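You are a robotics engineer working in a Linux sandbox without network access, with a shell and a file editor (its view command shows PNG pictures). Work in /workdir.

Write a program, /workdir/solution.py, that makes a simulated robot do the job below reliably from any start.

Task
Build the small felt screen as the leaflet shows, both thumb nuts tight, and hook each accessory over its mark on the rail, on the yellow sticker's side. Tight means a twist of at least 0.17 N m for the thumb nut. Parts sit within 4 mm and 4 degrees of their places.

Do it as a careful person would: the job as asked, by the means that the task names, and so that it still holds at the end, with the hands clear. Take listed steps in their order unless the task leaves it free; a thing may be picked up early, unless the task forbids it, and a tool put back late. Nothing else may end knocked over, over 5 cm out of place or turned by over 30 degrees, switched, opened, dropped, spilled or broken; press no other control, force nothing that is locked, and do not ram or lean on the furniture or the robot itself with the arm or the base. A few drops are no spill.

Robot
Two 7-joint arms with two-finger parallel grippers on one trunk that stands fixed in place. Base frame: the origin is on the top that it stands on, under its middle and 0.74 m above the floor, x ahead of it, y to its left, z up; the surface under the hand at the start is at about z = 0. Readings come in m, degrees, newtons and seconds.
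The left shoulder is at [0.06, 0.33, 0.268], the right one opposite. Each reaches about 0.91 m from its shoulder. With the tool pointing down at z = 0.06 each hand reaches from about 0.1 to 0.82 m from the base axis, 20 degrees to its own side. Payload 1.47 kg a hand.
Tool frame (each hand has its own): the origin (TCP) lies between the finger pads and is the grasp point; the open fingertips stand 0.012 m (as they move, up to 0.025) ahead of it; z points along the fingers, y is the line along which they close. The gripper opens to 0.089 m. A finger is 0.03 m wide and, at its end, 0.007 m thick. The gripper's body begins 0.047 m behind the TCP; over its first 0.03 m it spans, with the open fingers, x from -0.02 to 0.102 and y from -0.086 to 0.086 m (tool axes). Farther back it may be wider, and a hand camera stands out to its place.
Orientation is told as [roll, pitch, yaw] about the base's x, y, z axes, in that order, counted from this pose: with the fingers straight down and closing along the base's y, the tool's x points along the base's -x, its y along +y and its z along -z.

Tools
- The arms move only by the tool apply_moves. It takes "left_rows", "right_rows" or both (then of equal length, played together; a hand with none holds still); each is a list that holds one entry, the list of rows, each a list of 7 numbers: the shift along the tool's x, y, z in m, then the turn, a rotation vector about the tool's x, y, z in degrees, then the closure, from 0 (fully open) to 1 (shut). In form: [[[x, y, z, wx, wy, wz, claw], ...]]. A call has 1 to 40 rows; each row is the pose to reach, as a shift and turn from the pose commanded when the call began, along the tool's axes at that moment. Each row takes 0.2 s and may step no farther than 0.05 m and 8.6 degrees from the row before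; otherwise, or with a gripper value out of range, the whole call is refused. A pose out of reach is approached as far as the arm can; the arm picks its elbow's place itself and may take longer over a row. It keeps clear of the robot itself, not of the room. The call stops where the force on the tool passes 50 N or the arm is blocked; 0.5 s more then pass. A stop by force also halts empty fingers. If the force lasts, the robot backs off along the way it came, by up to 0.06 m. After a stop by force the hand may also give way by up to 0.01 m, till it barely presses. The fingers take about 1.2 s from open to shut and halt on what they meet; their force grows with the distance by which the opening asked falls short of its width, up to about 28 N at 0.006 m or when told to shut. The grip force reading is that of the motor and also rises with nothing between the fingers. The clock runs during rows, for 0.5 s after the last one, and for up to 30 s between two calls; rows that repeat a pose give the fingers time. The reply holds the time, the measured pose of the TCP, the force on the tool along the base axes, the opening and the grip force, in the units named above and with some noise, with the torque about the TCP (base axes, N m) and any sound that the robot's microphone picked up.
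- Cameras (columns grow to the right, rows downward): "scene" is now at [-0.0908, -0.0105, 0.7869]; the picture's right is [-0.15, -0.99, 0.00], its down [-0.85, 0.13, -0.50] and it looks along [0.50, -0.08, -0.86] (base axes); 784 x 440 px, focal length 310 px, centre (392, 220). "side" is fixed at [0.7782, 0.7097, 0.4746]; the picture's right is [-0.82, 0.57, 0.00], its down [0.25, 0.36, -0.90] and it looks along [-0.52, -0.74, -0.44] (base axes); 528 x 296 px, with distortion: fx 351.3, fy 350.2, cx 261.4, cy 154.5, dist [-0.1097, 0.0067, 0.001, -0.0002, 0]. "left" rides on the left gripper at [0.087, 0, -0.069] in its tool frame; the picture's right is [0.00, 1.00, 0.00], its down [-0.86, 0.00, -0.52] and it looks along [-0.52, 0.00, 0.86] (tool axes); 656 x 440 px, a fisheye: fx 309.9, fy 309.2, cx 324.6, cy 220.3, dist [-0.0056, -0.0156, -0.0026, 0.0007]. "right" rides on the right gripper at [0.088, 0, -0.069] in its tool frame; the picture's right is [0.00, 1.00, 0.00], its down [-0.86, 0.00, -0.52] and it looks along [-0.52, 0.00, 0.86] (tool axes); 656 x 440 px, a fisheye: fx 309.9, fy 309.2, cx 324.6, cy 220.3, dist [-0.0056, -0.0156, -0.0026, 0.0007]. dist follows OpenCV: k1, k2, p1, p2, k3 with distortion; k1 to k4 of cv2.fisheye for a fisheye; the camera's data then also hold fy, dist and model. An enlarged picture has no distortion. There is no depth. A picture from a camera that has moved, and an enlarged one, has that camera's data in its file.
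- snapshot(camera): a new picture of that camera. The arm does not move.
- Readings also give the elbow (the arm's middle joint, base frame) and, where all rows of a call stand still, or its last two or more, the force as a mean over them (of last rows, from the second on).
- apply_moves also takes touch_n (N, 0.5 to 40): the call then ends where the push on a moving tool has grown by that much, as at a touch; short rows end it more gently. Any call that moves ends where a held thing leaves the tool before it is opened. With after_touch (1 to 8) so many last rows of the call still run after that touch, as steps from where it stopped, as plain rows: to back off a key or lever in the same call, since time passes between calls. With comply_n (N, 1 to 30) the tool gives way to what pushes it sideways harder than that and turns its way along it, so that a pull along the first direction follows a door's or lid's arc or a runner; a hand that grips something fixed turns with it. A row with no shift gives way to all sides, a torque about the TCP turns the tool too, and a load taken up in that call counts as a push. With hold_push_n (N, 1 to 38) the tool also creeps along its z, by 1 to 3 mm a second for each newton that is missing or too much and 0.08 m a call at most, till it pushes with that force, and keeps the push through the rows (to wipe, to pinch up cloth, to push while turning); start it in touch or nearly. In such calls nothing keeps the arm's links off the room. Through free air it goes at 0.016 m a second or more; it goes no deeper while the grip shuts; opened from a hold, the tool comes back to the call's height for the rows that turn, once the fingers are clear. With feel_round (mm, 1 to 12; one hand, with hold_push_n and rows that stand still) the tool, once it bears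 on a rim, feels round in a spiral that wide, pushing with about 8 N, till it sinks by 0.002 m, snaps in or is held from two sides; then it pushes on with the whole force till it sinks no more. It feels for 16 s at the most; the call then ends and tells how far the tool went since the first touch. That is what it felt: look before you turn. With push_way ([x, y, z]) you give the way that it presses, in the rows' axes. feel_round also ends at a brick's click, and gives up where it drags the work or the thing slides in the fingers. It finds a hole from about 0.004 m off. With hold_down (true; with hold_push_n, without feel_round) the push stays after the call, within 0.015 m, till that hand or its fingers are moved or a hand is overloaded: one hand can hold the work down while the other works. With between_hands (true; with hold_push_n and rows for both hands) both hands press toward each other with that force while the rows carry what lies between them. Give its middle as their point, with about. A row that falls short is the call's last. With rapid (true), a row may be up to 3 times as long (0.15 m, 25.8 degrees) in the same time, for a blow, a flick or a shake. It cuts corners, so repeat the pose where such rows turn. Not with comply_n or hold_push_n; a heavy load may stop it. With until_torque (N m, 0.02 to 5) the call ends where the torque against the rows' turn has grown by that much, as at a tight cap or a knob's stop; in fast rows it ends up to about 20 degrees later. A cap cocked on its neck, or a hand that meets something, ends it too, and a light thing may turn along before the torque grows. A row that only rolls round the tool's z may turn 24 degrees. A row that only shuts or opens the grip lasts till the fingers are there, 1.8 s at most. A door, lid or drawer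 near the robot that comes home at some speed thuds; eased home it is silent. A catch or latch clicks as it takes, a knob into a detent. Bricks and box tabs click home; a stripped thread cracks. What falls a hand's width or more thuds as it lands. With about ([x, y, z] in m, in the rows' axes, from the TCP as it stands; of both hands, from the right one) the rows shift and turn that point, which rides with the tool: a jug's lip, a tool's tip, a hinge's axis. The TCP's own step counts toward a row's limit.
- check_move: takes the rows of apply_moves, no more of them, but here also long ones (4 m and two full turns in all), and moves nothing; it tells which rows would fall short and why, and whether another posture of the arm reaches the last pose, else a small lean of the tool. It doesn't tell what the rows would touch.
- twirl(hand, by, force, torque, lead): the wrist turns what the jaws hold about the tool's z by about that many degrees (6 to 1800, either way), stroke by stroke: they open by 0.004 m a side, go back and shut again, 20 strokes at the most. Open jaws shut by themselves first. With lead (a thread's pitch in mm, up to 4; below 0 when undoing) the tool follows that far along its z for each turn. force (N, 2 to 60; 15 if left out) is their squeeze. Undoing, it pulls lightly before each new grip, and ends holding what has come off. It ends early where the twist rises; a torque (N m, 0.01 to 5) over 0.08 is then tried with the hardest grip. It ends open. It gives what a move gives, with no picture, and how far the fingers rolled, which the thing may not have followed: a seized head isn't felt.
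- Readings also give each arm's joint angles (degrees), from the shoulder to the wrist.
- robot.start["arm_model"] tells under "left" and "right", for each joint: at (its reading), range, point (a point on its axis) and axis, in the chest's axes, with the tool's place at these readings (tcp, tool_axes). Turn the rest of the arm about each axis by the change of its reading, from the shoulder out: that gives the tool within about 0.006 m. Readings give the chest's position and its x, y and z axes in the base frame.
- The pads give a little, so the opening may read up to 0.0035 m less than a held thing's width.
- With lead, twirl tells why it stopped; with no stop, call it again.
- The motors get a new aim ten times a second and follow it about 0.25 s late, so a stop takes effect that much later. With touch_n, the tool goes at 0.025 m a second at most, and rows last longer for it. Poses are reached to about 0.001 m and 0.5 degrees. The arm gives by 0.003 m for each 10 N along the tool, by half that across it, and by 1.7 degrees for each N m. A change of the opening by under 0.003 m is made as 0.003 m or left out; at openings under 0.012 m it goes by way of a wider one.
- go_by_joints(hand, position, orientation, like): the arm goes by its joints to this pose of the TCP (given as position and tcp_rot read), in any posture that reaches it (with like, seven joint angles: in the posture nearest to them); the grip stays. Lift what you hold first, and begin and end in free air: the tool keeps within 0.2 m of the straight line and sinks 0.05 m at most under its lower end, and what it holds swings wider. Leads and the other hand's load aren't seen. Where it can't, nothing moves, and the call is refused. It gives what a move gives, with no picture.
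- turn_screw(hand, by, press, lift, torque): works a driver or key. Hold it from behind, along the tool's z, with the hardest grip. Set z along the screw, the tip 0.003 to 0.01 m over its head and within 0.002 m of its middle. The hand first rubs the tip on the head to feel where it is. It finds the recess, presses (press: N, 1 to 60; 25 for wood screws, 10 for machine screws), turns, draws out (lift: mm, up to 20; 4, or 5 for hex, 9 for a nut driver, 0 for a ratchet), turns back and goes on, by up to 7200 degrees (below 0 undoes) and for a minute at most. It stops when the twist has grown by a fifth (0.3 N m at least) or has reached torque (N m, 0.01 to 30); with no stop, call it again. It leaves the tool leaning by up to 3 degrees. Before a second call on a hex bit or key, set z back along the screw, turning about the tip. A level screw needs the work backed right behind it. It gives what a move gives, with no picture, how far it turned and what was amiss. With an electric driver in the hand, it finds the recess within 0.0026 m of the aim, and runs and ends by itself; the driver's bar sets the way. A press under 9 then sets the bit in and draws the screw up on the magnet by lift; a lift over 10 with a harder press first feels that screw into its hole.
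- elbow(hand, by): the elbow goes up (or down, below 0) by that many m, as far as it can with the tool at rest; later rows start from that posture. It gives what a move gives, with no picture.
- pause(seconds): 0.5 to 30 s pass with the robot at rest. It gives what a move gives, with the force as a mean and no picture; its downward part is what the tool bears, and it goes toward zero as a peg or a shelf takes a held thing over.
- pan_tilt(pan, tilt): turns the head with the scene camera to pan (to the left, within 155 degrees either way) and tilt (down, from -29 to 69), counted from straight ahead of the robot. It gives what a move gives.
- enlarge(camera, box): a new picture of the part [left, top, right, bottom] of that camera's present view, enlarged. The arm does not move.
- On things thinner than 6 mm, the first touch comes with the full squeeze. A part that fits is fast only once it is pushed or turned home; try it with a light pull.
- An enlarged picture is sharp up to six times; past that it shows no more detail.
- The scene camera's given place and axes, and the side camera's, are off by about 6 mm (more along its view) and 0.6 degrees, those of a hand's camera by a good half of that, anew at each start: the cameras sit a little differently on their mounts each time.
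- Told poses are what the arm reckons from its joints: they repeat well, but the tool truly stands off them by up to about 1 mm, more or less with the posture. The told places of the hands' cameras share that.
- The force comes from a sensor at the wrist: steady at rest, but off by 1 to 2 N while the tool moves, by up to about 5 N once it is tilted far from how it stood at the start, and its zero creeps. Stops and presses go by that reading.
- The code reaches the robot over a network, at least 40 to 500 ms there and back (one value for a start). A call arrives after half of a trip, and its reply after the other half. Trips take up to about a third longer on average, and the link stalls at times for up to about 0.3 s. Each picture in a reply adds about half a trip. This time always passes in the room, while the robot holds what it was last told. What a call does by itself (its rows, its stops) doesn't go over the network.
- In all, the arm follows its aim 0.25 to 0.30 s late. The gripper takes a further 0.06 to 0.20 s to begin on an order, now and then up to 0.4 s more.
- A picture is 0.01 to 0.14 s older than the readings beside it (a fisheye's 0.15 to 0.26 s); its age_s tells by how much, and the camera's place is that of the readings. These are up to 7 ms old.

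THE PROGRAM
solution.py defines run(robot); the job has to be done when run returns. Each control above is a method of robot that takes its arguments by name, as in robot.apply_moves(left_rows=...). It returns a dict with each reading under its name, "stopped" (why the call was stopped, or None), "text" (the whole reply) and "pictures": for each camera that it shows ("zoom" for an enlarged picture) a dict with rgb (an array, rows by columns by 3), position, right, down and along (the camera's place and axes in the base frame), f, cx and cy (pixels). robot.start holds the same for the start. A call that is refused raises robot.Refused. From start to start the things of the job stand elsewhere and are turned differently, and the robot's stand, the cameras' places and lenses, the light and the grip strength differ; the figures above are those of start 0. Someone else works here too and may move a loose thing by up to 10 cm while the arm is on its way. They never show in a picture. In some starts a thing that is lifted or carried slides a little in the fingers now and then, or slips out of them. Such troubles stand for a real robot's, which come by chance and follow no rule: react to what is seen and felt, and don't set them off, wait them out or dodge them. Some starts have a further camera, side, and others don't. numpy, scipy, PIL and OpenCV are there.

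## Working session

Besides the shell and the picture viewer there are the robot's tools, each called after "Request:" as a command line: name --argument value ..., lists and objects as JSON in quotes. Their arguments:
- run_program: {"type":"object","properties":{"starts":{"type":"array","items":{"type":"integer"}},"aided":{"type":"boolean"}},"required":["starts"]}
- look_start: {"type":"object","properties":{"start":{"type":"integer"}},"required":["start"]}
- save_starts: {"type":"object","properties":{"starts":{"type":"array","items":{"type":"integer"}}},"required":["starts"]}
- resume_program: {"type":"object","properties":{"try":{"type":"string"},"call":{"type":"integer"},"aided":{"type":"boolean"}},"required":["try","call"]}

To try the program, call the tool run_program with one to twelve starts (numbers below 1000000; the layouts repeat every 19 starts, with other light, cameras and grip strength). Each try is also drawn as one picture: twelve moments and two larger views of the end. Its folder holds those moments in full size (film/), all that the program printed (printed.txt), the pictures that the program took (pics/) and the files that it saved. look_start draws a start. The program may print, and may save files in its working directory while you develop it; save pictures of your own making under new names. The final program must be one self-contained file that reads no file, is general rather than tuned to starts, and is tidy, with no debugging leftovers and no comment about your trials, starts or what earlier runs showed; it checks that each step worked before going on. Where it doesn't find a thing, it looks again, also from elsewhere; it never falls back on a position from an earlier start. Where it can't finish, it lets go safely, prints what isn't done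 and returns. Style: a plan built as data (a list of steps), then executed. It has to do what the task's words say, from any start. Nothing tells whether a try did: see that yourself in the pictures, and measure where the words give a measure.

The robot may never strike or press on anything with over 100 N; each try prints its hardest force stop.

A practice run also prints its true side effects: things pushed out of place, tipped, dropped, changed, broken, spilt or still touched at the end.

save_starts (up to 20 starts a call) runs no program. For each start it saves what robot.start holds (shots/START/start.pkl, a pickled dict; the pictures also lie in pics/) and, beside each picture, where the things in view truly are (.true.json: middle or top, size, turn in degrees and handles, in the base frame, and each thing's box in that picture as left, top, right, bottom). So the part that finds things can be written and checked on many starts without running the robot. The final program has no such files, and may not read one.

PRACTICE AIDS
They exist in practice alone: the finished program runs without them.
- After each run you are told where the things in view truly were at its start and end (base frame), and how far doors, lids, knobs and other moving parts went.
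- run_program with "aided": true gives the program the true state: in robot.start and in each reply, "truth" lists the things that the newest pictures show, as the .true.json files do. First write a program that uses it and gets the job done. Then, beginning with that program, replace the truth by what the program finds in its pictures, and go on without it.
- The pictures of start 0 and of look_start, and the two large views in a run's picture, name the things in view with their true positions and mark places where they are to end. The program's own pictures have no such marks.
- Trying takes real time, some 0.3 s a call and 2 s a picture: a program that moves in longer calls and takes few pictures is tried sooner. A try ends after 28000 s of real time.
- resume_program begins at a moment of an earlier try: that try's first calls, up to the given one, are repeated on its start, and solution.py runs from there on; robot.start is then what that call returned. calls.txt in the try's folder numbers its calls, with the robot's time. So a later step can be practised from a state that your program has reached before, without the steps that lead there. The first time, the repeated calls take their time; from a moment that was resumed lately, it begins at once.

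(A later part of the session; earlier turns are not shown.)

View /workdir/dev/t.png

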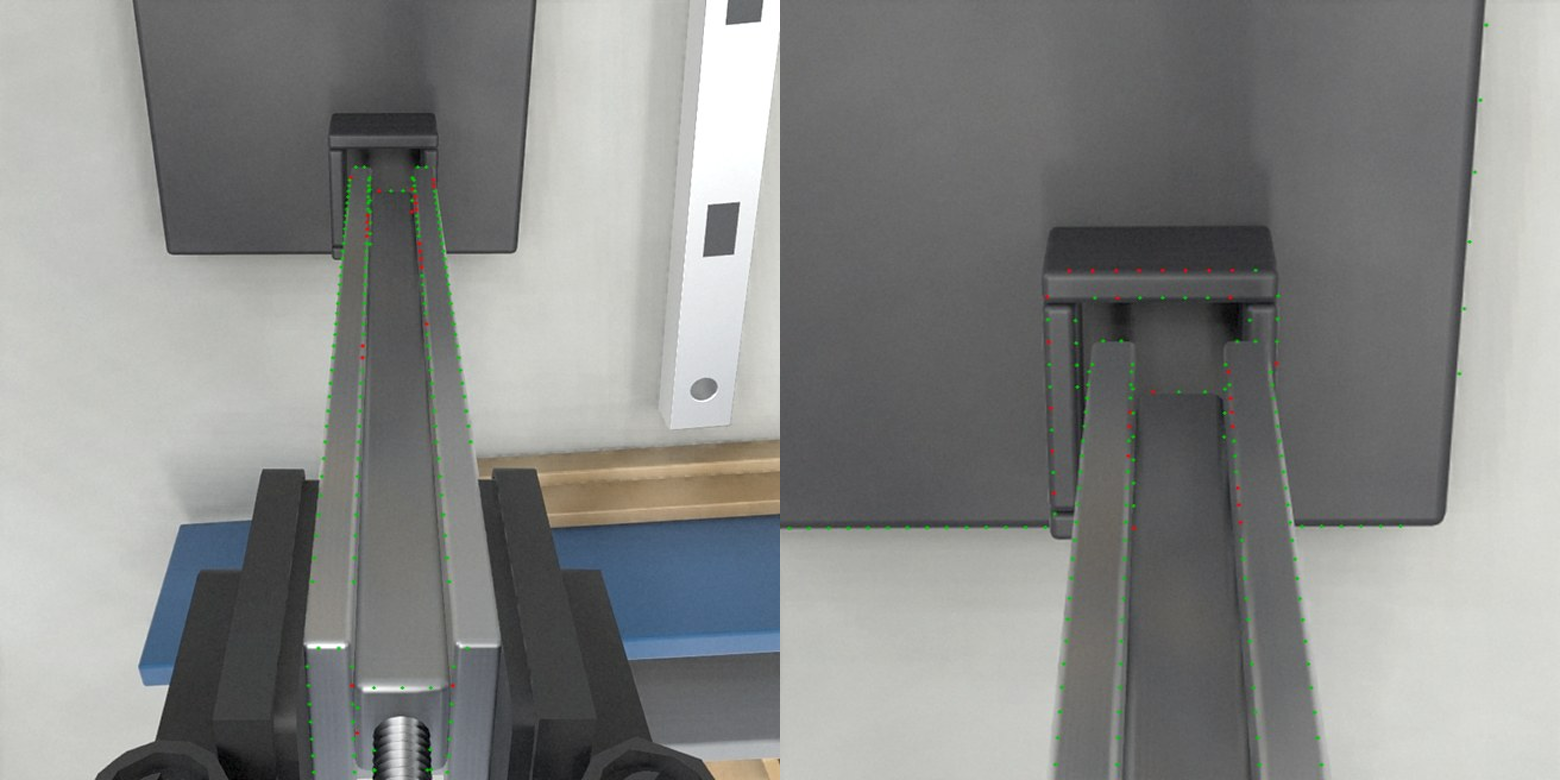

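```bash
cd /workdir && ls dev dev/src && wc -l dev/src/*.py && cat dev/src/10_geometry.py dev/src/20_shapes.py
```

```text
dev:
base0.py
build.py
cam.py
debug.py
ds.py
g1.json
g1.py
g1b.json
g2.py
g3.py
g4.py
g5.py
g6.py
leaf.py
lib.py
list.py
list2.py
m0.png
m12.png
m16.png
m4.png
m8.png
mont.py
o1
o2
p0.png
p1.png
p5.png
src
t.png
t1.py
t2.py
t3.py
t4.py
vis.py
x1.py
x2.py
x_survey.py

dev/src:
10_geometry.py
20_shapes.py
30_vision.py
40_motion.py
45_things.py
50_bench.py
60_hands.py
   86 dev/src/10_geometry.py
  249 dev/src/20_shapes.py
  283 dev/src/30_vision.py
  191 dev/src/40_motion.py
   86 dev/src/45_things.py
  228 dev/src/50_bench.py
   95 dev/src/60_hands.py
 1218 total
"""Builds the small felt screen of the leaflet and hangs its four accessories on the rail.

The parts are found by matching their models to the pictures. The job is the list PLAN; each
step fetches one part, lines it up with its place by the hand's camera, sets it in by touch and
checks the result. Lengths are in m and angles in degrees, except where a name or a comment says mm.
"""
import functools
import itertools
from dataclasses import dataclass

import cv2
import numpy as np
from scipy.spatial.transform import Rotation

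MM = 0.001
FULL_OPENING = 0.0888


class Setback(Exception):
    """An attempt did not work out; the step may be tried again."""


# ---------------------------------------------------------------- poses (4 x 4 matrices)

def frame(x=0.0, y=0.0, z=0.0, yaw=0.0, pitch=0.0, roll=0.0):
    pose = np.eye(4)
    pose[:3, :3] = Rotation.from_euler("xyz", [roll, pitch, yaw], degrees=True).as_matrix()
    pose[:3, 3] = x, y, z
    return pose


def nudge(vector):
    """The pose of a shift and a rotation vector in radians."""
    pose = np.eye(4)
    pose[:3, :3] = cv2.Rodrigues(np.asarray(vector[3:6], float))[0]
    pose[:3, 3] = vector[:3]
    return pose


def as_vector(pose):
    return np.r_[pose[:3, 3], Rotation.from_matrix(pose[:3, :3]).as_rotvec()]


def inverse(pose):
    return np.linalg.inv(pose)


def carry(pose, points):
    return np.asarray(points, float) @ pose[:3, :3].T + pose[:3, 3]


def carry_all(poses, points):
    return points @ poses[:, :3, :3].transpose(0, 2, 1) + poses[:, None, :3, 3]


def shifted(pose, shift):
    moved = pose.copy()
    moved[:3, 3] += shift
    return moved


def raised(pose, height):
    return shifted(pose, [0.0, 0.0, height])


def heading(pose):
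    return np.degrees(np.arctan2(pose[1, 0], pose[0, 0]))


def gap_between(a, b):
    """Distance and angle between two poses."""
    step = as_vector(inverse(a) @ b)
    return np.linalg.norm(step[:3]), np.degrees(np.linalg.norm(step[3:]))


def lengths(vectors):
    return np.linalg.norm(vectors, axis=-1)


def wrap(angle):
    return (angle + 180.0) % 360.0 - 180.0


FINGERS_DOWN = np.diag([-1.0, 1.0, -1.0, 1.0])


# ---------------------------------------------------------------- models of the parts

class Shape:
    """A rigid thing as boxes and upright cylinders, with the edges and colours that a camera sees.

    The building methods take mm.
    """

    def __init__(self, colour=None):
        self.colour = colour
        self.boxes = np.zeros((0, 2, 3))
        self.drums = []
        self.points = np.zeros((0, 3))
        self.tangents = np.zeros((0, 3))
        self.spots = []

    def line(self, start, end):
        start, end = np.array(start, float), np.array(end, float)
        length = np.linalg.norm(end - start)
        count = int(np.clip(length / 3, 2, 36))
        share = np.linspace(0, 1, 2 * count + 1)[1::2, None] * 0.9 + 0.05
        self.points = np.vstack([self.points, (start + share * (end - start)) * MM])
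        self.tangents = np.vstack([self.tangents, np.tile((end - start) / length, (count, 1))])

    def rectangle(self, xs, ys, z):
        for x in xs:
            self.line((x, ys[0], z), (x, ys[1], z))
        for y in ys:
            self.line((xs[0], y, z), (xs[1], y, z))

    def circle(self, x, y, z, radius, count=24):
        angle = np.linspace(0, 2 * np.pi, count, endpoint=False)
        ring = np.c_[np.cos(angle), np.sin(angle), 0 * angle]
        self.points = np.vstack([self.points, (ring * radius + (x, y, z)) * MM])
        self.tangents = np.vstack([self.tangents, np.cross([0, 0, 1], ring)])

    def box(self, xs, ys, zs, edges="top bottom sides", inset=0.15):
        """A solid; its edges are drawn in a little because they are rounded."""
        self.boxes = np.vstack([self.boxes, [np.array([xs, ys, zs]).T * MM]])
        xs, ys, zs = ((low + inset, high - inset) for low, high in (xs, ys, zs))
        if "top" in edges:
            self.rectangle(xs, ys, zs[1])
        if "bottom" in edges:
            self.rectangle(xs, ys, zs[0])
        if "sides" in edges:
            for x, y in itertools.product(xs, ys):
                self.line((x, y, zs[0]), (x, y, zs[1]))

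    def drum(self, radius, low, high):
        self.drums.append((radius * MM, low * MM, high * MM))

    def paint(self, colour, xs, ys, zs):
        self.spots += [(colour, np.array(spot) * MM) for spot in itertools.product(xs, ys, zs)]

    def include(self, other, pose):
        """Adds another shape; one with solids must not be turned."""
        self.points = np.vstack([self.points, carry(pose, other.points)])
        self.tangents = np.vstack([self.tangents, other.tangents @ pose[:3, :3].T])
        self.spots += [(colour, carry(pose, spot)) for colour, spot in other.spots]
        self.boxes = np.vstack([self.boxes, other.solids() + pose[:3, 3]])

    def solids(self):
        """All solids as boxes."""
        return np.array([*self.boxes, *([(-r, -r, low), (r, r, high)] for r, low, high in self.drums)]).reshape(-1, 2, 3)

    def corners(self):
        return np.array([c for box in self.solids() for c in itertools.product(*box.T)])

    def skin(self):
        """Points all over the solids' faces."""
        grids = []
        for low, high in self.solids():
            ticks = [np.linspace(a, b, int((b - a) / (11 * MM)) + 2) for a, b in zip(low, high)]
            grid = np.array(list(itertools.product(*ticks)))
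            grids.append(grid[((grid == low) | (grid == high)).any(1)])
        return np.vstack(grids)

    def hides(self, points, eye, grow=-0.45 * MM):
        """Which of the points this shape covers from the eye; all in the shape's axes."""
        ray = eye - points
        ray[np.abs(ray) < 1e-9] = 1e-9
        hidden = np.zeros(len(points), bool)
        for low, high in self.boxes:
            a, b = (low - grow - points) / ray, (high + grow - points) / ray
            enter, leave = np.minimum(a, b).max(1), np.maximum(a, b).min(1)
            hidden |= (enter < leave) & (leave > 0) & (enter < 1)
        for radius, low, high in self.drums:
            a, b = (low - grow - points[:, 2]) / ray[:, 2], (high + grow - points[:, 2]) / ray[:, 2]
            enter, leave = np.maximum(np.minimum(a, b), 0), np.minimum(np.maximum(a, b), 1)
            nearest = -(points * ray)[:, :2].sum(1) / (ray[:, :2] ** 2).sum(1)
            spot = points + np.clip(nearest, enter, leave)[:, None] * ray
            hidden |= (enter < leave) & (lengths(spot[:, :2]) < radius + grow)
        return hidden

    def edges_from(self, eye):
        """Points and tangents of the edges that show from the eye."""
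        points, tangents = [self.points], [self.tangents]
        for radius, low, high in self.drums:
            distance = np.hypot(eye[0], eye[1])
            for side in (-1, 1) if distance > 3 * radius else ():
                angle = np.arctan2(eye[1], eye[0]) + side * np.arccos(radius / distance)
                heights = np.linspace(low, high, 10)[1:-1]
                points.append([(radius * np.cos(angle), radius * np.sin(angle), z) for z in heights])
                tangents.append([(0, 0, 1)] * len(heights))
        points, tangents = np.vstack(points), np.vstack(tangents)
        shown = ~self.hides(points, eye)
        return points[shown], tangents[shown]


def span(middle, size):
    return middle - size / 2, middle + size / 2


def foot_shape():
    shape = Shape("dark")
    shape.box(span(0, 350), span(0, 105), (2, 10), "top bottom", 0.25)
    for x in (-150, 150):
        for side in (-1, 1):
            shape.box(span(x + side * 15.25, 4), span(12.5, 28.5), (10, 32), "")
            shape.box(span(x, 34.5), span(12.5 + side * 12.25, 4), (10, 32), "")
        shape.rectangle(span(x, 27.4), span(12.5, 21.1), 31.7)
        shape.rectangle(span(x, 33.9), span(12.5, 27.8), 31.7)
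    shape.rectangle((-30, 30), (-47.6, -33.3), 10.4)
    shape.paint("yellow", (0, -22, 22), (-40.5,), (10,))
    shape.paint("dark", (-165, 165, -110, 110, -50, 50), (44, -40), (10,))
    return shape


def post_shape():
    shape = Shape()
    for side in (-1, 1):
        shape.box(span(0, 26), span(side * 7.6, 4.8), (0, 155), inset=0.1)
    shape.box(span(0, 14), span(0, 10.4), (0, 155), "")
    for x, z in itertools.product((-6.9, 6.9), (0.1, 154.9)):
        shape.line((x, -5, z), (x, 5, z))
    shape.drum(3, 155, 177)
    shape.circle(0, 0, 177.9, 2.0, 10)
    shape.paint("plain", (0, -9, 9), (-7, 7), (150,))
    return shape


def panel_shape(colour):
    shape = Shape(colour if colour in HUES else None)
    shape.box(span(0, 284), span(0, 9), (0, 66), inset=0.1)
    shape.paint(colour, (0, -132, 132, -90, 90, -45, 45), (0,), (63, 35))
    return shape


def rail_shape():
    shape = Shape()
    shape.box(span(0, 330), span(0, 20), (0, 14), "top bottom", 0.25)
    for x in (-150, 150):
        shape.circle(x, 0, 14, 4.25, 12)
    for x in (-99, -33, 33, 99):
        shape.rectangle(span(x, 12), span(0, 8), 14.1)
    shape.paint("dark", (33, -99, 99, -33), (0,), (14,))
    shape.paint("light", (-125, -66, 0, 66, 125), (0,), (14,))
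    return shape


def nut_shape():
    shape = Shape("dark")
    shape.drum(7.8, 0, 11)
    shape.drum(12.3, 11, 21.7)
    shape.circle(0, 0, 0.1, 7.8, 20)
    shape.circle(0, 0, 11.2, 12.2, 28)
    shape.circle(0, 0, 21.5, 12.2, 28)
    shape.paint("dark", (0, -6, 6), (0, -6, 6), (21,))
    return shape


def accessory_shape(colour, width, height, depth, rim):
    """The origin lies under the middle of the hook's gap, and y points to the hook's lip."""
    shape, xs, front = Shape(colour), span(0, width), -13.5 - depth
    shape.box(xs, (-13.5, 13.5), (height - 3, height), "top", 0.2)
    shape.box(xs, (-13.5, -10.5), (0, height - 3), "sides", 0.2)
    shape.box(xs, (10.5, 13.5), (height - 17, height - 3), "bottom sides", 0.2)
    for x in xs:
        shape.line((x * 0.99, -10, height - 2.8), (x * 0.99, 10, height - 2.8))
    if rim:
        shape.box(xs, (front, -13.5), (0, rim), inset=0.55)
    else:
        shape.box(xs, (front, -13.5), (0, 6), "top bottom", 0.2)
        shape.box(xs, (front, front + 6), (6, 24), "top sides", 0.2)
    across = (4 - width / 2, width / 2 - 4)
    shape.paint(colour, (0,), (0,), (height,))
    shape.paint(colour, across, (front + 4, -18), (rim or 6,))
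    shape.paint(colour, across, (9, -9), (height,))
    shape.paint(colour, across, (front + 4, -15), (4,))
    return shape


def post_holder_shape():
    shape = Shape()
    shape.box(span(0, 60), span(0, 120), (0, 12), "top bottom")
    for y in (-35, 35):
        shape.box(span(0, 40), span(y, 34), (12, 28), "top")
    shape.paint("wood", (0,), (0,), (12,))
    shape.paint("wood", (-25, 25), (-54, 54, 0), (12,))
    return shape


def panel_holder_shape():
    shape = Shape()
    shape.box(span(0, 140), span(0, 80), (0, 12), "bottom")
    for y in (-33, -15, 15, 33):
        shape.box(span(0, 140), span(y, 8), (12, 28), "")
    return shape


def leaflet_shape():
    """The leaning sheet with its printed frames, on the steps of a solid wedge; y runs to its back."""
    shape, sheet = Shape(), Shape()
    sheet.rectangle((10, 192), (18, 75), 0)
    sheet.rectangle((-197, 0, 197), (10, 275), 0)
    sheet.rectangle((-197, 197), (98, 187), 0)
    for colour, x in (("green", 120), ("red", 52), ("yellow", 86), ("purple", 155)):
        sheet.paint(colour, (x,), (42,), (0,))
    sheet.paint("dark", (22, 180), (28,), (0,))
    sheet.paint("light", (-180, -20), (30, 80), (0,))
    shape.include(sheet, frame(0, -97.5 * MM, 0, roll=62))
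    for low in range(0, 265, 22):
        shape.box(span(0, 420), (-96.5 + (low + 22) * 0.53, 96.5), (low, low + 22), "")
    return shape


def fingertip_reach(opening):
    """How far the fingertips stand ahead of the TCP."""
    return np.sqrt(0.055 ** 2 - (opening / 2 - 0.009) ** 2) - 0.0298


@functools.lru_cache(None)
def gripper_shape(opening, camera=True):
    """The gripper in the tool's axes."""
    shape, tip, inner = Shape(), fingertip_reach(opening) / MM, opening / 2 / MM
    for side in (-1, 1):
        for half, ys, zs in ((16, (0, 7), (tip - 42, tip)), (10, (7, 13), (tip - 42, tip - 10)),
                             (16, (4, 18), (tip - 70, tip - 40)), (8, (18, 50 - inner / 6), (-85, tip - 50))):
            shape.box((-half, half), sorted(side * (inner + y) for y in ys), zs, "")
    shape.box((-26, 32), (-52, 52), (-85, -47), "")
    shape.box((-37, 37), (-52, 52), (-160, -85), "")
    shape.box((-57, -37), (-20, 20), (-122, -81), "")
    if camera:
        shape.box((37, 80), (-6, 6), (-128, -88), "")
        shape.box((77, 113), (-13, 13), (-101, -65), "")
    return shape
```

```bash
cd /workdir && cat dev/src/30_vision.py
```

```text
# ---------------------------------------------------------------- pictures and model matching

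HUES = {"red": (0, 16), "wood": (32, 14), "yellow": (47, 16), "green": (140, 30),
        "blue": (212, 18), "purple": (266, 22)}


def ramp(values, low, high):
    return np.clip((values - low) / (high - low), 0, 1)


class View:
    """A camera at a pose; covers lists (shape, pose) of what may stand in its way."""

    def __init__(self, data, eye, covers=()):
        self.size = np.array(np.shape(data["rgb"])[1::-1])
        self.eye = eye
        self.covers = list(covers)
        self.focal = np.array([data["f"], data.get("fy", data["f"])], float)
        self.centre = np.array([data["cx"], data["cy"]], float) - 0.5
        self.fisheye = np.array(data["dist"]) if data.get("model") == "fisheye" else None

    def project(self, points):
        local = (points - self.eye[:3, 3]) @ self.eye[:3, :3]
        if self.fisheye is None:
            return local[..., :2] / np.maximum(local[..., 2:], 1e-3) * self.focal + self.centre
        radius = lengths(local[..., :2]) + 1e-12
        angle = np.arctan2(radius, local[..., 2])
        bent = angle * np.polyval([*self.fisheye[::-1], 1], angle ** 2)
        return local[..., :2] * (bent / radius)[..., None] * self.focal + self.centre

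    def inside(self, pixels, margin=0.0):
        return ((pixels > margin) & (pixels < self.size - 1 - margin)).all(-1)

    def shows(self, points, margin=2.0, own=None):
        """Which points lie in the picture with nothing in front of them but the shape own."""
        shown = self.inside(self.project(points), margin)
        for shape, pose in self.covers:
            if shape is not own and shown.any():
                back = inverse(pose)
                shown[shown] = ~shape.hides(carry(back, points[shown]), carry(back, self.eye[:3, 3]), 0.8 * MM)
        return shown

    def pixel_size(self, place):
        return np.linalg.norm(place - self.eye[:3, 3]) / self.focal[0]


class Picture(View):
    def __init__(self, data, eye, covers=()):
        super().__init__(data, eye, covers)
        self.rgb = np.asarray(data["rgb"], np.float32)
        self.white = self.table_colour()
        self.tones = cv2.GaussianBlur(100 * np.sqrt(self.rgb / self.white + 0.02), (0, 0), 0.9)
        self.tints = {}

    def table_colour(self):
        pixels = self.rgb[::4, ::4].reshape(-1, 3) + 1
        level = pixels.mean(1)
        light = pixels[level >= 0.72 * np.percentile(level, 90)]
        return np.median(light, axis=0)

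    @staticmethod
    def sample(image, pixels):
        pixels = np.clip(pixels, -9, 9999).astype(np.float32)
        return cv2.remap(image, pixels[..., 0], pixels[..., 1], cv2.INTER_LINEAR)

    def tint(self, colour):
        """How well each pixel goes with the colour, from 0 to 1."""
        if colour not in self.tints:
            balanced = cv2.GaussianBlur((self.rgb / self.white).astype(np.float32), (0, 0), 1.0)
            hue, strength, level = cv2.split(cv2.cvtColor(balanced, cv2.COLOR_RGB2HSV))
            plain = ramp(strength * np.minimum(level / 0.3, 1), 0.4, 0.25)
            if colour in HUES:
                middle, width = HUES[colour]
                least = {"yellow": 0.45, "wood": 0.2}.get(colour, 0.22)
                match = ramp(np.abs(wrap(hue - middle)), 1.5 * width, 0.8 * width)
                match *= ramp(strength, least, least + 0.12) * ramp(level, 0.08, 0.16)
            else:
                match = plain * {"dark": ramp(level, 0.68, 0.52), "light": ramp(level, 0.45, 0.7),
                                 "grey": ramp(level, 0.9, 0.72) * ramp(level, 0.1, 0.2),
                                 "plain": ramp(level, 0.2, 0.35)}[colour]
            self.tints[colour] = match.astype(np.float32)
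        return self.tints[colour]

    def look_up(self, image, pixels, *layer):
        """The image's values at the pixels, and a half for those outside."""
        cells = np.clip(np.rint(pixels), 0, self.size - 1).astype(int)
        return np.where(self.inside(pixels), image[(*layer, cells[..., 1], cells[..., 0])], 0.5)

    def colour_at(self, colour, points):
        return self.look_up(self.tint(colour), self.project(points))

    def edge_layers(self, slack):
        """For eight directions, how clearly an edge runs that way within slack pixels."""
        across, down = (cv2.Sobel(self.tones, cv2.CV_32F, *way) / 8 for way in ((1, 0), (0, 1)))
        noise = max(np.percentile(lengths(across), 40), 0.25)
        disc = cv2.getStructuringElement(cv2.MORPH_ELLIPSE, (2 * int(slack) + 1,) * 2)
        layers = []
        for angle in np.arange(8) * np.pi / 8:
            change = lengths(down * np.cos(angle) - across * np.sin(angle))
            change -= 1.2 * lengths(across * np.cos(angle) + down * np.sin(angle))
            layer = cv2.dilate(np.sqrt(ramp(change, 1.5 * noise, 5 * noise + 4)), disc)
            layers.append(cv2.GaussianBlur(layer, (0, 0), 0.4 * slack + 0.3))
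        return np.array(layers)

    def match_edges(self, shape, pose, reach):
        """Looks for the shape's edges within reach of where the pose puts them.

        Gives for each edge point in view its place, how far the picture's edge lies off (m),
        how that distance changes as the point moves, and how distinct the edge is (0 for none).
        """
        points, tangents = shape.edges_from(carry(inverse(pose), self.eye[:3, 3]))
        points, tangents = carry(pose, points), tangents @ pose[:3, :3].T
        shown = self.shows(points, 5, shape)
        points, tangents = points[shown], tangents[shown]
        if not len(points):
            return points, np.zeros(0), points, np.zeros(0)
        pixels = self.project(points)
        slopes = np.stack([self.project(points + step) - pixels for step in np.eye(3) * 1e-5], -1) / 1e-5
        along = np.einsum("nij,nj->ni", slopes, tangents)
        along /= lengths(along)[:, None] + 1e-9
        normal = along[:, ::-1] * (1, -1)
        levers = np.einsum("ni,nij->nj", normal, slopes)
        scale = lengths(levers)
        width = max(reach * np.median(scale), 1.5)
        steps = np.arange(-np.ceil(width) - 2, np.ceil(width) + 2.1, 0.5)
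        line = pixels[:, None] + steps[:, None] * normal[:, None]
        profile = np.mean([self.sample(self.tones, line + k * along[:, None]) for k in (-3, -1.5, 0, 1.5, 3)], 0)
        change, steps = lengths(profile[:, 2:] - profile[:, :-2]), steps[1:-1]
        before, here, after = change[:, :-2], change[:, 1:-1], change[:, 2:]
        steps = steps[1:-1]
        peaks = (here >= before) & (here > after) & (np.abs(steps) <= width) & self.inside(line[:, 2:-2], 2)
        rating = peaks * np.sqrt(here) * np.exp(-0.7 * (steps / width) ** 2)
        best = np.arange(len(points)), rating.argmax(1)
        bend = np.minimum(before[best] - 2 * here[best] + after[best], -1e-6)
        offset = steps[best[1]] + 0.25 * np.clip((before[best] - after[best]) / bend, -2, 2)
        noise = max(np.percentile(change, 30), 0.25)
        distinct = ramp(here[best], 2 * noise, 6 * noise + 1.5) * peaks[best]
        return points, offset / scale, levers / scale[:, None], distinct

    def spill(self, shape, pose):
        """How much of the shape's own colour there is just outside its outline."""
        mask = np.zeros(self.size[::-1], np.uint8)
        for pixels in self.project(carry(pose, shape.corners())).reshape(-1, 8, 2):
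            cv2.fillConvexPoly(mask, cv2.convexHull(np.clip(pixels, -9999, 9999).astype(np.int32)), 1)
        away = cv2.distanceTransform(1 - mask, cv2.DIST_L2, 3) * self.pixel_size(pose[:3, 3])
        ring = self.tint(shape.colour)[(away > 2.5 * MM) & (away < 8 * MM)]
        return ring.mean() if len(ring) else 0.0

    def agreement(self, shape, pose):
        """How well the picture confirms the shape at this pose by edges and colours, from 0 to 1,
        and the share of the shape's edges that is in view."""
        slack = max(0.5 * MM, 0.8 * self.pixel_size(pose[:3, 3]))
        points, offset, _, distinct = self.match_edges(shape, pose, 2.5 * slack)
        if len(points) < 8:
            return 0.0, 0.0
        rating = np.mean(ramp(distinct, 0, 0.5) * (np.abs(offset) < slack))
        spots = carry(pose, [spot for _, spot in shape.spots])
        rating *= np.mean([self.colour_at(shape.spots[index][0], spots[index])
                           for index in np.flatnonzero(self.shows(spots, own=shape))] or [1.0])
        if shape.colour:
            rating *= (1 - self.spill(shape, pose)) ** 2
        return rating, len(points) / len(shape.edges_from(carry(inverse(pose), self.eye[:3, 3]))[0])


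def search(picture, shape, guess, distance, angle, count=4):
    """The few poses that look most like the shape, among those that lie as the guess does but are
    shifted over the table by up to distance and turned about the vertical by up to angle."""
    anchor = carry(guess, shape.spots[0][1])
    pixel = picture.pixel_size(anchor)
    step = np.clip(distance / 12, 1 * MM, 3.5 * MM)
    ticks = np.arange(-distance, distance + step / 2, step)
    places = anchor + np.stack(np.meshgrid(ticks, ticks, [0.0]), -1).reshape(-1, 3)
    places = places[picture.colour_at(shape.spots[0][0], places) > 0.3]
    if distance > 0.05:
        places = places[picture.shows(places, own=shape) & (places[:, 0] > 0.02)]
    radius = lengths((carry(guess, shape.points) - anchor)[:, :2]).max()
    turns = np.linspace(-angle, angle, 2 * int(np.radians(angle) * radius / step / 1.3) + 1)
    turned = np.array([frame(yaw=turn) @ shifted(guess, -anchor) for turn in turns])
    place, turn = np.indices((len(places), len(turns))).reshape(2, -1)
    misses = np.zeros(len(place))
    for index, (colour, spot) in enumerate(shape.spots[1:]):
        misses += 1 - picture.colour_at(colour, places[place] + carry_all(turned, spot[None])[turn, 0])
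        keep = np.argsort(misses, kind="stable")[:max(12000, len(misses) // 2)]
        keep = keep[misses[keep] < 1.2 + 0.3 * index]
        place, turn, misses = place[keep], turn[keep], misses[keep]
    poses = turned[turn[:20000]]
    poses[:, :3, 3] += places[place[:20000]]
    if not len(poses):
        return []
    ratings = rate_edges(picture, shape, poses, max(0.7 * step / pixel, 1)) - 0.5 * misses[:20000] / len(shape.spots)
    corners, best = carry_all(poses, shape.corners()[[0, -1]]), []
    while len(best) < count and ratings.max() > 0:
        best.append(poses[ratings.argmax()])
        ratings[lengths(corners - corners[ratings.argmax()]).max(1) < 3.5 * step] = 0
    return best


def rate_edges(picture, shape, poses, slack):
    """How well the picture's edges go with the shape at each of many poses."""
    layers, ratings = picture.edge_layers(slack), np.zeros(len(poses))
    eyes = np.einsum("nji,nj->ni", poses[:, :3, :3], picture.eye[:3, 3] - poses[:, :3, 3])
    _, groups = np.unique(np.rint(4 * eyes / lengths(eyes)[:, None]), axis=0, return_inverse=True)
    for group in range(groups.max() + 1):
        members = np.flatnonzero(groups == group)
        points, tangents = shape.edges_from(eyes[members].mean(0))
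        points = points[::len(points) // 90 + 1]
        tangents = tangents[::len(tangents) // 90 + 1]
        pixels = picture.project(carry_all(poses[members], points))
        way = picture.project(carry_all(poses[members], points + 1e-4 * tangents)) - pixels
        direction = np.rint(np.arctan2(way[..., 1], way[..., 0]) * 8 / np.pi).astype(int) % 8
        ratings[members] = picture.look_up(layers, pixels, direction).mean(1)
    return ratings


def edge_equations(picture, shape, pose, reach):
    """Edge points with weighted offsets and levers; points far off or faint count for little."""
    points, offset, levers, distinct = picture.match_edges(shape, pose, reach)
    spread = max(0.3 * reach, 0.15 * MM, 0.3 * picture.pixel_size(pose[:3, 3]))
    weight = np.sqrt(distinct / (1 + (offset / spread) ** 2) * min(1, 60 / max(len(points), 1))) / spread
    return points, offset * weight, levers * weight[:, None]


def moment_rows(points, levers, pose):
    """How the offsets change with a small shift and turn of a body, in the axes of its pose."""
    return np.c_[levers @ pose[:3, :3], np.cross(points - pose[:3, 3], levers) @ pose[:3, :3]]


def narrowing(reach):
    """Search widths from reach down to half a millimetre, each used twice."""
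    count = max(2, int(np.log(reach / (0.5 * MM)) / np.log(1.6)) + 1)
    return np.repeat(np.geomspace(reach, 0.5 * MM, count), 2)


def fit(pictures, shape, guess, doubt, reach, pivot=None):
    """The pose near the guess at which the shape's edges lie on those of the pictures.

    doubt tells how far the guess may be off, in mm along and degrees about the axes of the pivot,
    which are the base's axes at the shape's origin unless given.
    """
    pivot = frame(*guess[:3, 3]) if pivot is None else pivot
    inner = inverse(pivot) @ guess
    stiffness = np.diag(1 / np.r_[np.array(doubt[:3]) * MM, np.radians(doubt[3:])])
    moved = pivot
    for width in narrowing(reach):
        rows, wanted = [stiffness], [-stiffness @ as_vector(inverse(pivot) @ moved)]
        for picture in pictures:
            points, offset, levers = edge_equations(picture, shape, moved @ inner, width)
            rows.append(moment_rows(points, levers, moved))
            wanted.append(offset)
        moved = moved @ nudge(np.linalg.lstsq(np.vstack(rows), np.concatenate(wanted), rcond=None)[0])
    return moved @ inner


def fit_mount(pictures, shape, poses):
    """Finds how a hand's camera sits off its told place, from views of one thing on the table
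    and the pose that each of them gives for it.

    Each view may also be shifted a little by itself, as the arm's readings are not exact.
    Gives the camera's correction and the thing's pose.
    """
    doubt = np.r_[[4 * MM] * 3, [0.006] * 3, 0.02, 0.02, 1e-5, 1e-5, 1e-5, 0.1, [0.35 * MM] * 3 * len(poses)]
    state = np.r_[np.zeros(12), np.ravel([(poses[0] - pose)[:3, 3] for pose in poses])]
    told, upright = [picture.eye for picture in pictures], frame(*poses[0][:2, 3])
    state[14::3] -= poses[0][2, 3]
    for width in narrowing(2.5 * MM):
        place = upright @ nudge(state[6:12])
        placed = place @ frame(yaw=heading(poses[0]))
        rows, wanted = [np.diag(1 / doubt)], [-state / doubt]
        for index, picture in enumerate(pictures):
            own = slice(12 + 3 * index, 15 + 3 * index)
            picture.eye = shifted(told[index] @ nudge(state[:6]), state[own])
            points, offset, levers = edge_equations(picture, shape, placed, width)
            block = np.zeros((len(points), len(doubt)))
            block[:, :6] = -moment_rows(points, levers, picture.eye)
            block[:, 6:12] = moment_rows(points, levers, place)
            block[:, own] = -levers
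            rows.append(block)
            wanted.append(offset)
        state += np.linalg.lstsq(np.vstack(rows) * doubt, np.concatenate(wanted), rcond=None)[0] * doubt
    log("mount", show(nudge(state[:6])), "own", state[12:] * 1e3)  #D
    return nudge(state[:6]), placed
```

```bash
cd /workdir && cat dev/src/40_motion.py dev/src/45_things.py
```

```text
# ---------------------------------------------------------------- the arms

def read_pose(reply, side):
    roll, pitch, yaw = reply[side + "_tcp_rot"]
    return frame(*reply[side + "_position"], yaw, pitch, roll) @ FINGERS_DOWN


def camera_pose(data):
    pose = frame(*data["position"])
    pose[:3, :3] = Rotation.from_matrix(np.transpose([data["right"], data["down"], data["along"]])).as_matrix()
    return pose


class Chain:
    """An arm's joints and links, from the robot's description of them."""

    def __init__(self, start, side):
        model, turn = start["arm_model"][side], np.array(start["chest axes"])
        self.rest = np.array(model["at"])
        self.limits = np.array(model["range"])
        self.points = np.array(model["point"]) @ turn + start["chest position"]
        self.axes = np.array(model["axis"]) @ turn
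        self.axes /= lengths(self.axes)[:, None]
        self.tool = read_pose(start, side)
        self.shoulder = self.points[1]
        shoulder, upper, elbow, wrist, flange = self.points[[1, 2, 3, 5, 6]]
        forearm = wrist + self.axes[4] * ((elbow - wrist) @ self.axes[4])
        limbs = [(1, shoulder, upper, 0.075), (3, elbow, forearm, 0.07), (3, forearm, wrist, 0.06),
                 (5, flange - 0.03 * self.tool[:3, 2], flange - 0.11 * self.tool[:3, 2], 0.05)]
        self.balls = [(link, np.linspace(a, b, int(lengths(b - a) / 0.05) + 2), radius)
                      for link, a, b, radius in limbs]

    def links(self, joints):
        """How each link has moved since the start, for a list of postures."""
        angles = np.radians(np.atleast_2d(joints) - self.rest)
        moved, result = np.eye(4), []
        for axis, point, angle in zip(self.axes, self.points, angles.T):
            step = np.tile(np.eye(4), (len(angle), 1, 1))
            step[:, :3, :3] = Rotation.from_rotvec(angle[:, None] * axis).as_matrix()
            step[:, :3, 3] = point - step[:, :3, :3] @ point
            moved = moved @ step
            result.append(moved)
        return np.stack(result, 1)

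    def tool_poses(self, joints):
        return self.links(joints)[:, 6] @ self.tool

    def limbs(self, joints):
        """Centres (by posture) and radii of balls that cover the arm."""
        links = self.links(joints)
        centres = [carry_all(links[:, link], points) for link, points, _ in self.balls]
        return np.concatenate(centres, 1), np.concatenate([[radius] * len(p) for _, p, radius in self.balls])

    def postures(self, pose):
        """Postures that reach the pose with room to spare, those with the elbow highest first."""
        x, y = pose[:2, 3] - 0.2 * pose[:2, 2] - self.shoulder[:2]
        swivels = np.array([0.0, -25.0, 25.0, -50.0, 50.0])
        joints = np.tile([np.degrees(np.arctan2(y, x)) * self.axes[0, 2], 0, 0, 120, 0, 60, 0], (len(swivels), 1))
        joints[:, 2] = swivels
        joints[:, 0] -= swivels
        free = [0, 1, 3, 4, 5, 6]
        for turn in range(22):
            links = self.links(joints)
            tools = links[:, 6] @ self.tool
            axes = np.einsum("njab,jb->nja", links[..., :3, :3], self.axes)
            points = np.einsum("njab,jb->nja", links[..., :3, :3], self.points) + links[..., :3, 3]
            twist = Rotation.from_matrix(pose[:3, :3] @ tools[:, :3, :3].transpose(0, 2, 1)).as_rotvec()
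            error = np.c_[pose[:3, 3] - tools[:, :3, 3], 0.2 * twist]
            if turn < 2:
                joints[:, 6] += np.degrees((twist * axes[:, 6]).sum(1))
                continue
            slopes = np.concatenate([np.cross(axes, tools[:, None, :3, 3] - points), 0.2 * axes], 2)[:, free]
            step = np.linalg.solve(slopes @ slopes.transpose(0, 2, 1) + 1e-5 * np.eye(6), slopes @ error[..., None])
            joints[:, free] += np.degrees(step[..., 0] / np.maximum(np.abs(step).max(1) / 0.35, 1))
        joints = wrap(joints)
        spare = np.minimum(joints - self.limits[:, 0], self.limits[:, 1] - joints) > (5, 5, 5, 5, 5, 5, 9)
        return joints[(lengths(error) < 0.2 * MM) & spare.all(1) & (joints[:, 3] > 32) & (np.abs(joints[:, 4]) < 100)]


class Arm:
    """Moves one arm and takes pictures with its camera."""

    def __init__(self, robot, side):
        self.robot, self.side = robot, side
        self.chain = Chain(robot.start, side)
        self.read(robot.start)
        self.closure = 0.0
        self.lens = robot.start["pictures"][side]
        self.mount = inverse(self.pose) @ camera_pose(self.lens)
        self.load = None
        self.hold = None

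    def read(self, reply):
        self.reply = reply
        self.pose = read_pose(reply, self.side)
        self.joints = np.array(reply[self.side + "_joint angles"], float)
        self.force = np.array(reply[self.side + "_force"], float)
        self.width = reply[self.side + "_width"]

    def play(self, rows, **options):
        """Runs rows of shift and turn; tells why the call stopped, if it did."""
        rows = [[*map(float, row[:3]), *map(float, np.degrees(row[3:])), self.closure] for row in rows]
        self.read(self.robot.apply_moves(**{self.side + "_rows": [rows]}, **options))
        log("  play", self.side, len(rows), options or "", show(self.pose), self.force, self.width, self.reply["stopped"] or "", level=2)  #D
        return self.reply["stopped"]

    def move(self, goal, pace=20 * MM, rest=1, **options):
        """Goes straight to the pose, by pace for each row, and rests there for some rows."""
        way = as_vector(inverse(self.pose) @ goal)
        count = int(np.clip(np.ceil(max(lengths(way[:3]) / pace, np.degrees(lengths(way[3:])) / 6)), 1, 40 - rest))
        return self.play([way * min(row / count, 1) for row in range(1, count + rest + 1)], **options)

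    def reach(self, goal, pace=20 * MM, **options):
        """As move, but the arm has to get there."""
        stopped = self.move(goal, pace, **options)
        distance, angle = gap_between(self.pose, goal)
        if stopped or distance > 3 * MM or angle > 2:
            raise Setback(f"the {self.side} hand fell short ({stopped or 'out of reach'})")

    def open_to(self, width):
        self.closure = float(np.clip(1 - width / FULL_OPENING, 0, 1))
        self.play(np.zeros((3, 6)))

    def swing(self, joints):
        """Goes to the posture joint by joint, in hops that are short enough to be nearly straight."""
        count = int(np.max(np.abs(joints - self.joints) / (35, 25, 35, 30, 35, 35, 120))) + 1
        for hop in np.linspace(self.joints, joints, count + 1)[1:]:
            goal = self.chain.tool_poses(hop)[0]
            turn = Rotation.from_matrix((goal @ FINGERS_DOWN)[:3, :3]).as_euler("xyz", degrees=True)
            try:
                self.read(self.robot.go_by_joints(hand=self.side, position=goal[:3, 3].tolist(),
                                                  orientation=turn.tolist(), like=hop.tolist()))
                log("  hop", self.side, hop, self.joints - hop, self.reply["stopped"] or "", level=2)  #D
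            except self.robot.Refused as refusal:
                raise Setback(f"the {self.side} arm cannot go there ({refusal})") from None
            if self.reply["stopped"] or gap_between(self.pose, goal)[0] > 10 * MM:
                raise Setback(f"the {self.side} arm was stopped ({self.reply['stopped']})")

    def covers(self, pose=None):
        """The gripper and its load, as things that stand in a view."""
        pose = self.pose if pose is None else pose
        held = [(self.load.shape, pose @ self.hold)] if self.load else []
        return [(gripper_shape(round(self.width, 3), camera=False), pose), *held]

    def photograph(self, covers, points=None, margin=15 * MM):
        """The camera's whole view, or an enlarged picture round the points."""
        view = View(self.lens, self.pose @ self.mount)
        if points is None:
            data = self.robot.snapshot(camera=self.side)["pictures"][self.side]
        else:
            points = np.atleast_2d(points)
            pixels = np.clip(view.project(points), 0, view.size)
            half = np.ptp(pixels, axis=0).max() / 2 + margin / view.pixel_size(points.mean(0))
            half = np.clip(half, 50, view.size[1] / 2)
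            middle = np.clip((pixels.min(0) + pixels.max(0)) / 2, half, view.size - half)
            box = [int(value) for value in (*(middle - half), *(middle + half))]
            data = self.robot.enlarge(camera=self.side, box=box)["pictures"]["zoom"]
        return Picture(data, view.eye, self.covers() + covers)


# ---------------------------------------------------------------- free space

class Obstacles:
    """Boxes with a rounded margin, which also serve as balls and upright rods."""

    def __init__(self):
        self.parts = []

    def add(self, pose, low, high, radius=0.0):
        low, high = np.array(low, float), np.array(high, float)
        self.parts.append((pose @ frame(*(low + high) / 2), (high - low) / 2, radius))

    def add_thing(self, shape, pose):
        for low, high in shape.solids():
            self.add(pose, low, high)
        return self

    def distance(self, points, radii=0.0):
        """The least gap between the points, or balls round them, and the obstacles; 0.1 at most."""
        points, least = points.reshape(-1, 3), 0.1
        radii = np.resize(radii, len(points))
        low, high = points.min(0), points.max(0)
        for pose, half, radius in self.parts:
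            middle = pose[:3, 3]
            if lengths(middle - np.clip(middle, low, high)) < lengths(half) + radius + radii.max() + least:
                beyond = np.abs((points - middle) @ pose[:3, :3]) - half
                gaps = lengths(np.maximum(beyond, 0)) + np.minimum(beyond.max(1), 0) - radii
                least = min(least, gaps.min() - radius)
        return least


# ---------------------------------------------------------------- the things of the job

@dataclass
class Grip:
    """One way to hold a thing: the tool's pose in the thing's axes."""
    pose: np.ndarray
    width: float
    cost: float
    for_fitting: bool

    @property
    def opening(self):
        return round(self.width + 13 * MM, 3)


def grips(pinch, depth, width, yaws, fitting_tilt):
    """Grips at a point (mm) with the fingertips depth beyond it, leaning about the closing line."""
    lead = frame(z=depth * MM - fingertip_reach(width * MM))
    return [Grip(frame(*np.array(pinch) * MM, yaw, tilt) @ FINGERS_DOWN @ lead, width * MM,
                 abs(tilt) / 14, abs(tilt) <= fitting_tilt)
            for yaw in yaws for tilt in (0, -14, 14, -28, 28, -42, 42)]


class Thing:
    """turns are the yaws at which it looks the same, and sights the points (mm) that fix its pose."""

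    def __init__(self, shape, turns=(0,), sights=(), grips=()):
        self.shape, self.turns = shape, turns
        self.sights = np.array(sights) * MM
        self.grips = sorted(grips, key=lambda grip: grip.cost)
        self.name = self.pose = None

    def offset(self, pose, other):
        """How far the corners at one pose lie from those at the other."""
        corners = self.shape.corners()
        return min(lengths(carry(pose @ frame(yaw=turn), corners) - carry(other, corners)).max()
                   for turn in self.turns)


def accessory(colour, width, height, depth, rim):
    return Thing(accessory_shape(colour, width, height, depth, rim), sights=[(0, -10, height - 10)],
                 grips=grips((0, 0, height - 6), 7, 27, (0, 180), 14)
                 + grips((0, -8, height - 8), 10, width, (90, 270), -1))


def make_things():
    both_ways = (0, 180)
    things = {
        "leaflet": Thing(leaflet_shape()),
        "foot": Thing(foot_shape(), sights=[(-150, 12.5, 25), (150, 12.5, 25)]),
        "post holder": Thing(post_holder_shape(), both_ways),
        "panel holder": Thing(panel_holder_shape()),
        "rail": Thing(rail_shape(), both_ways, [(-135, 0, 14), (135, 0, 14)], grips((0, 0, 9), 7, 20, both_ways, 14)),
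        "pen cup": accessory("red", 46, 93, 41, 75),
        "card pocket": accessory("yellow", 50, 68, 31, 40),
        "clip dish": accessory("green", 48, 53, 47, 20),
        "headset hook": accessory("purple", 26, 73, 48, 0),
    }
    for colour in ("grey", "blue"):
        things[colour + " panel"] = Thing(panel_shape(colour), both_ways, [(-135, 0, 55), (135, 0, 55)],
                                          grips((0, 0, 54), 12, 9, both_ways, 28))
    for order in ("first", "second"):
        things[order + " post"] = Thing(post_shape(), both_ways, [(0, 0, 150)],
                                        grips((0, 0, 141), 15, 20, both_ways, 28))
        things[order + " nut"] = Thing(nut_shape(), range(0, 360, 30), [(0, 0, 15)],
                                       grips((0, 0, 17), 6, 25, range(0, 360, 30), 0))
    for name, thing in things.items():
        thing.name = name
    return things


# What is looked for as one group at the start, with each member's place in it.
GROUPS = [
    {"leaflet": frame()},
    {"foot": frame()},
    {"blue panel": frame(0, 0.024, 0.012), "grey panel": frame(0, -0.024, 0.012), "panel holder": frame()},
    {"post holder": frame(), "first post": frame(0, -0.035, 0.012), "second post": frame(0, 0.035, 0.012)},
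    *({name: frame()} for name in ("rail", "pen cup", "card pocket", "clip dish", "headset hook",
                                   "first nut", "second nut")),
]


def leader(group):
    return next(iter(group))
```

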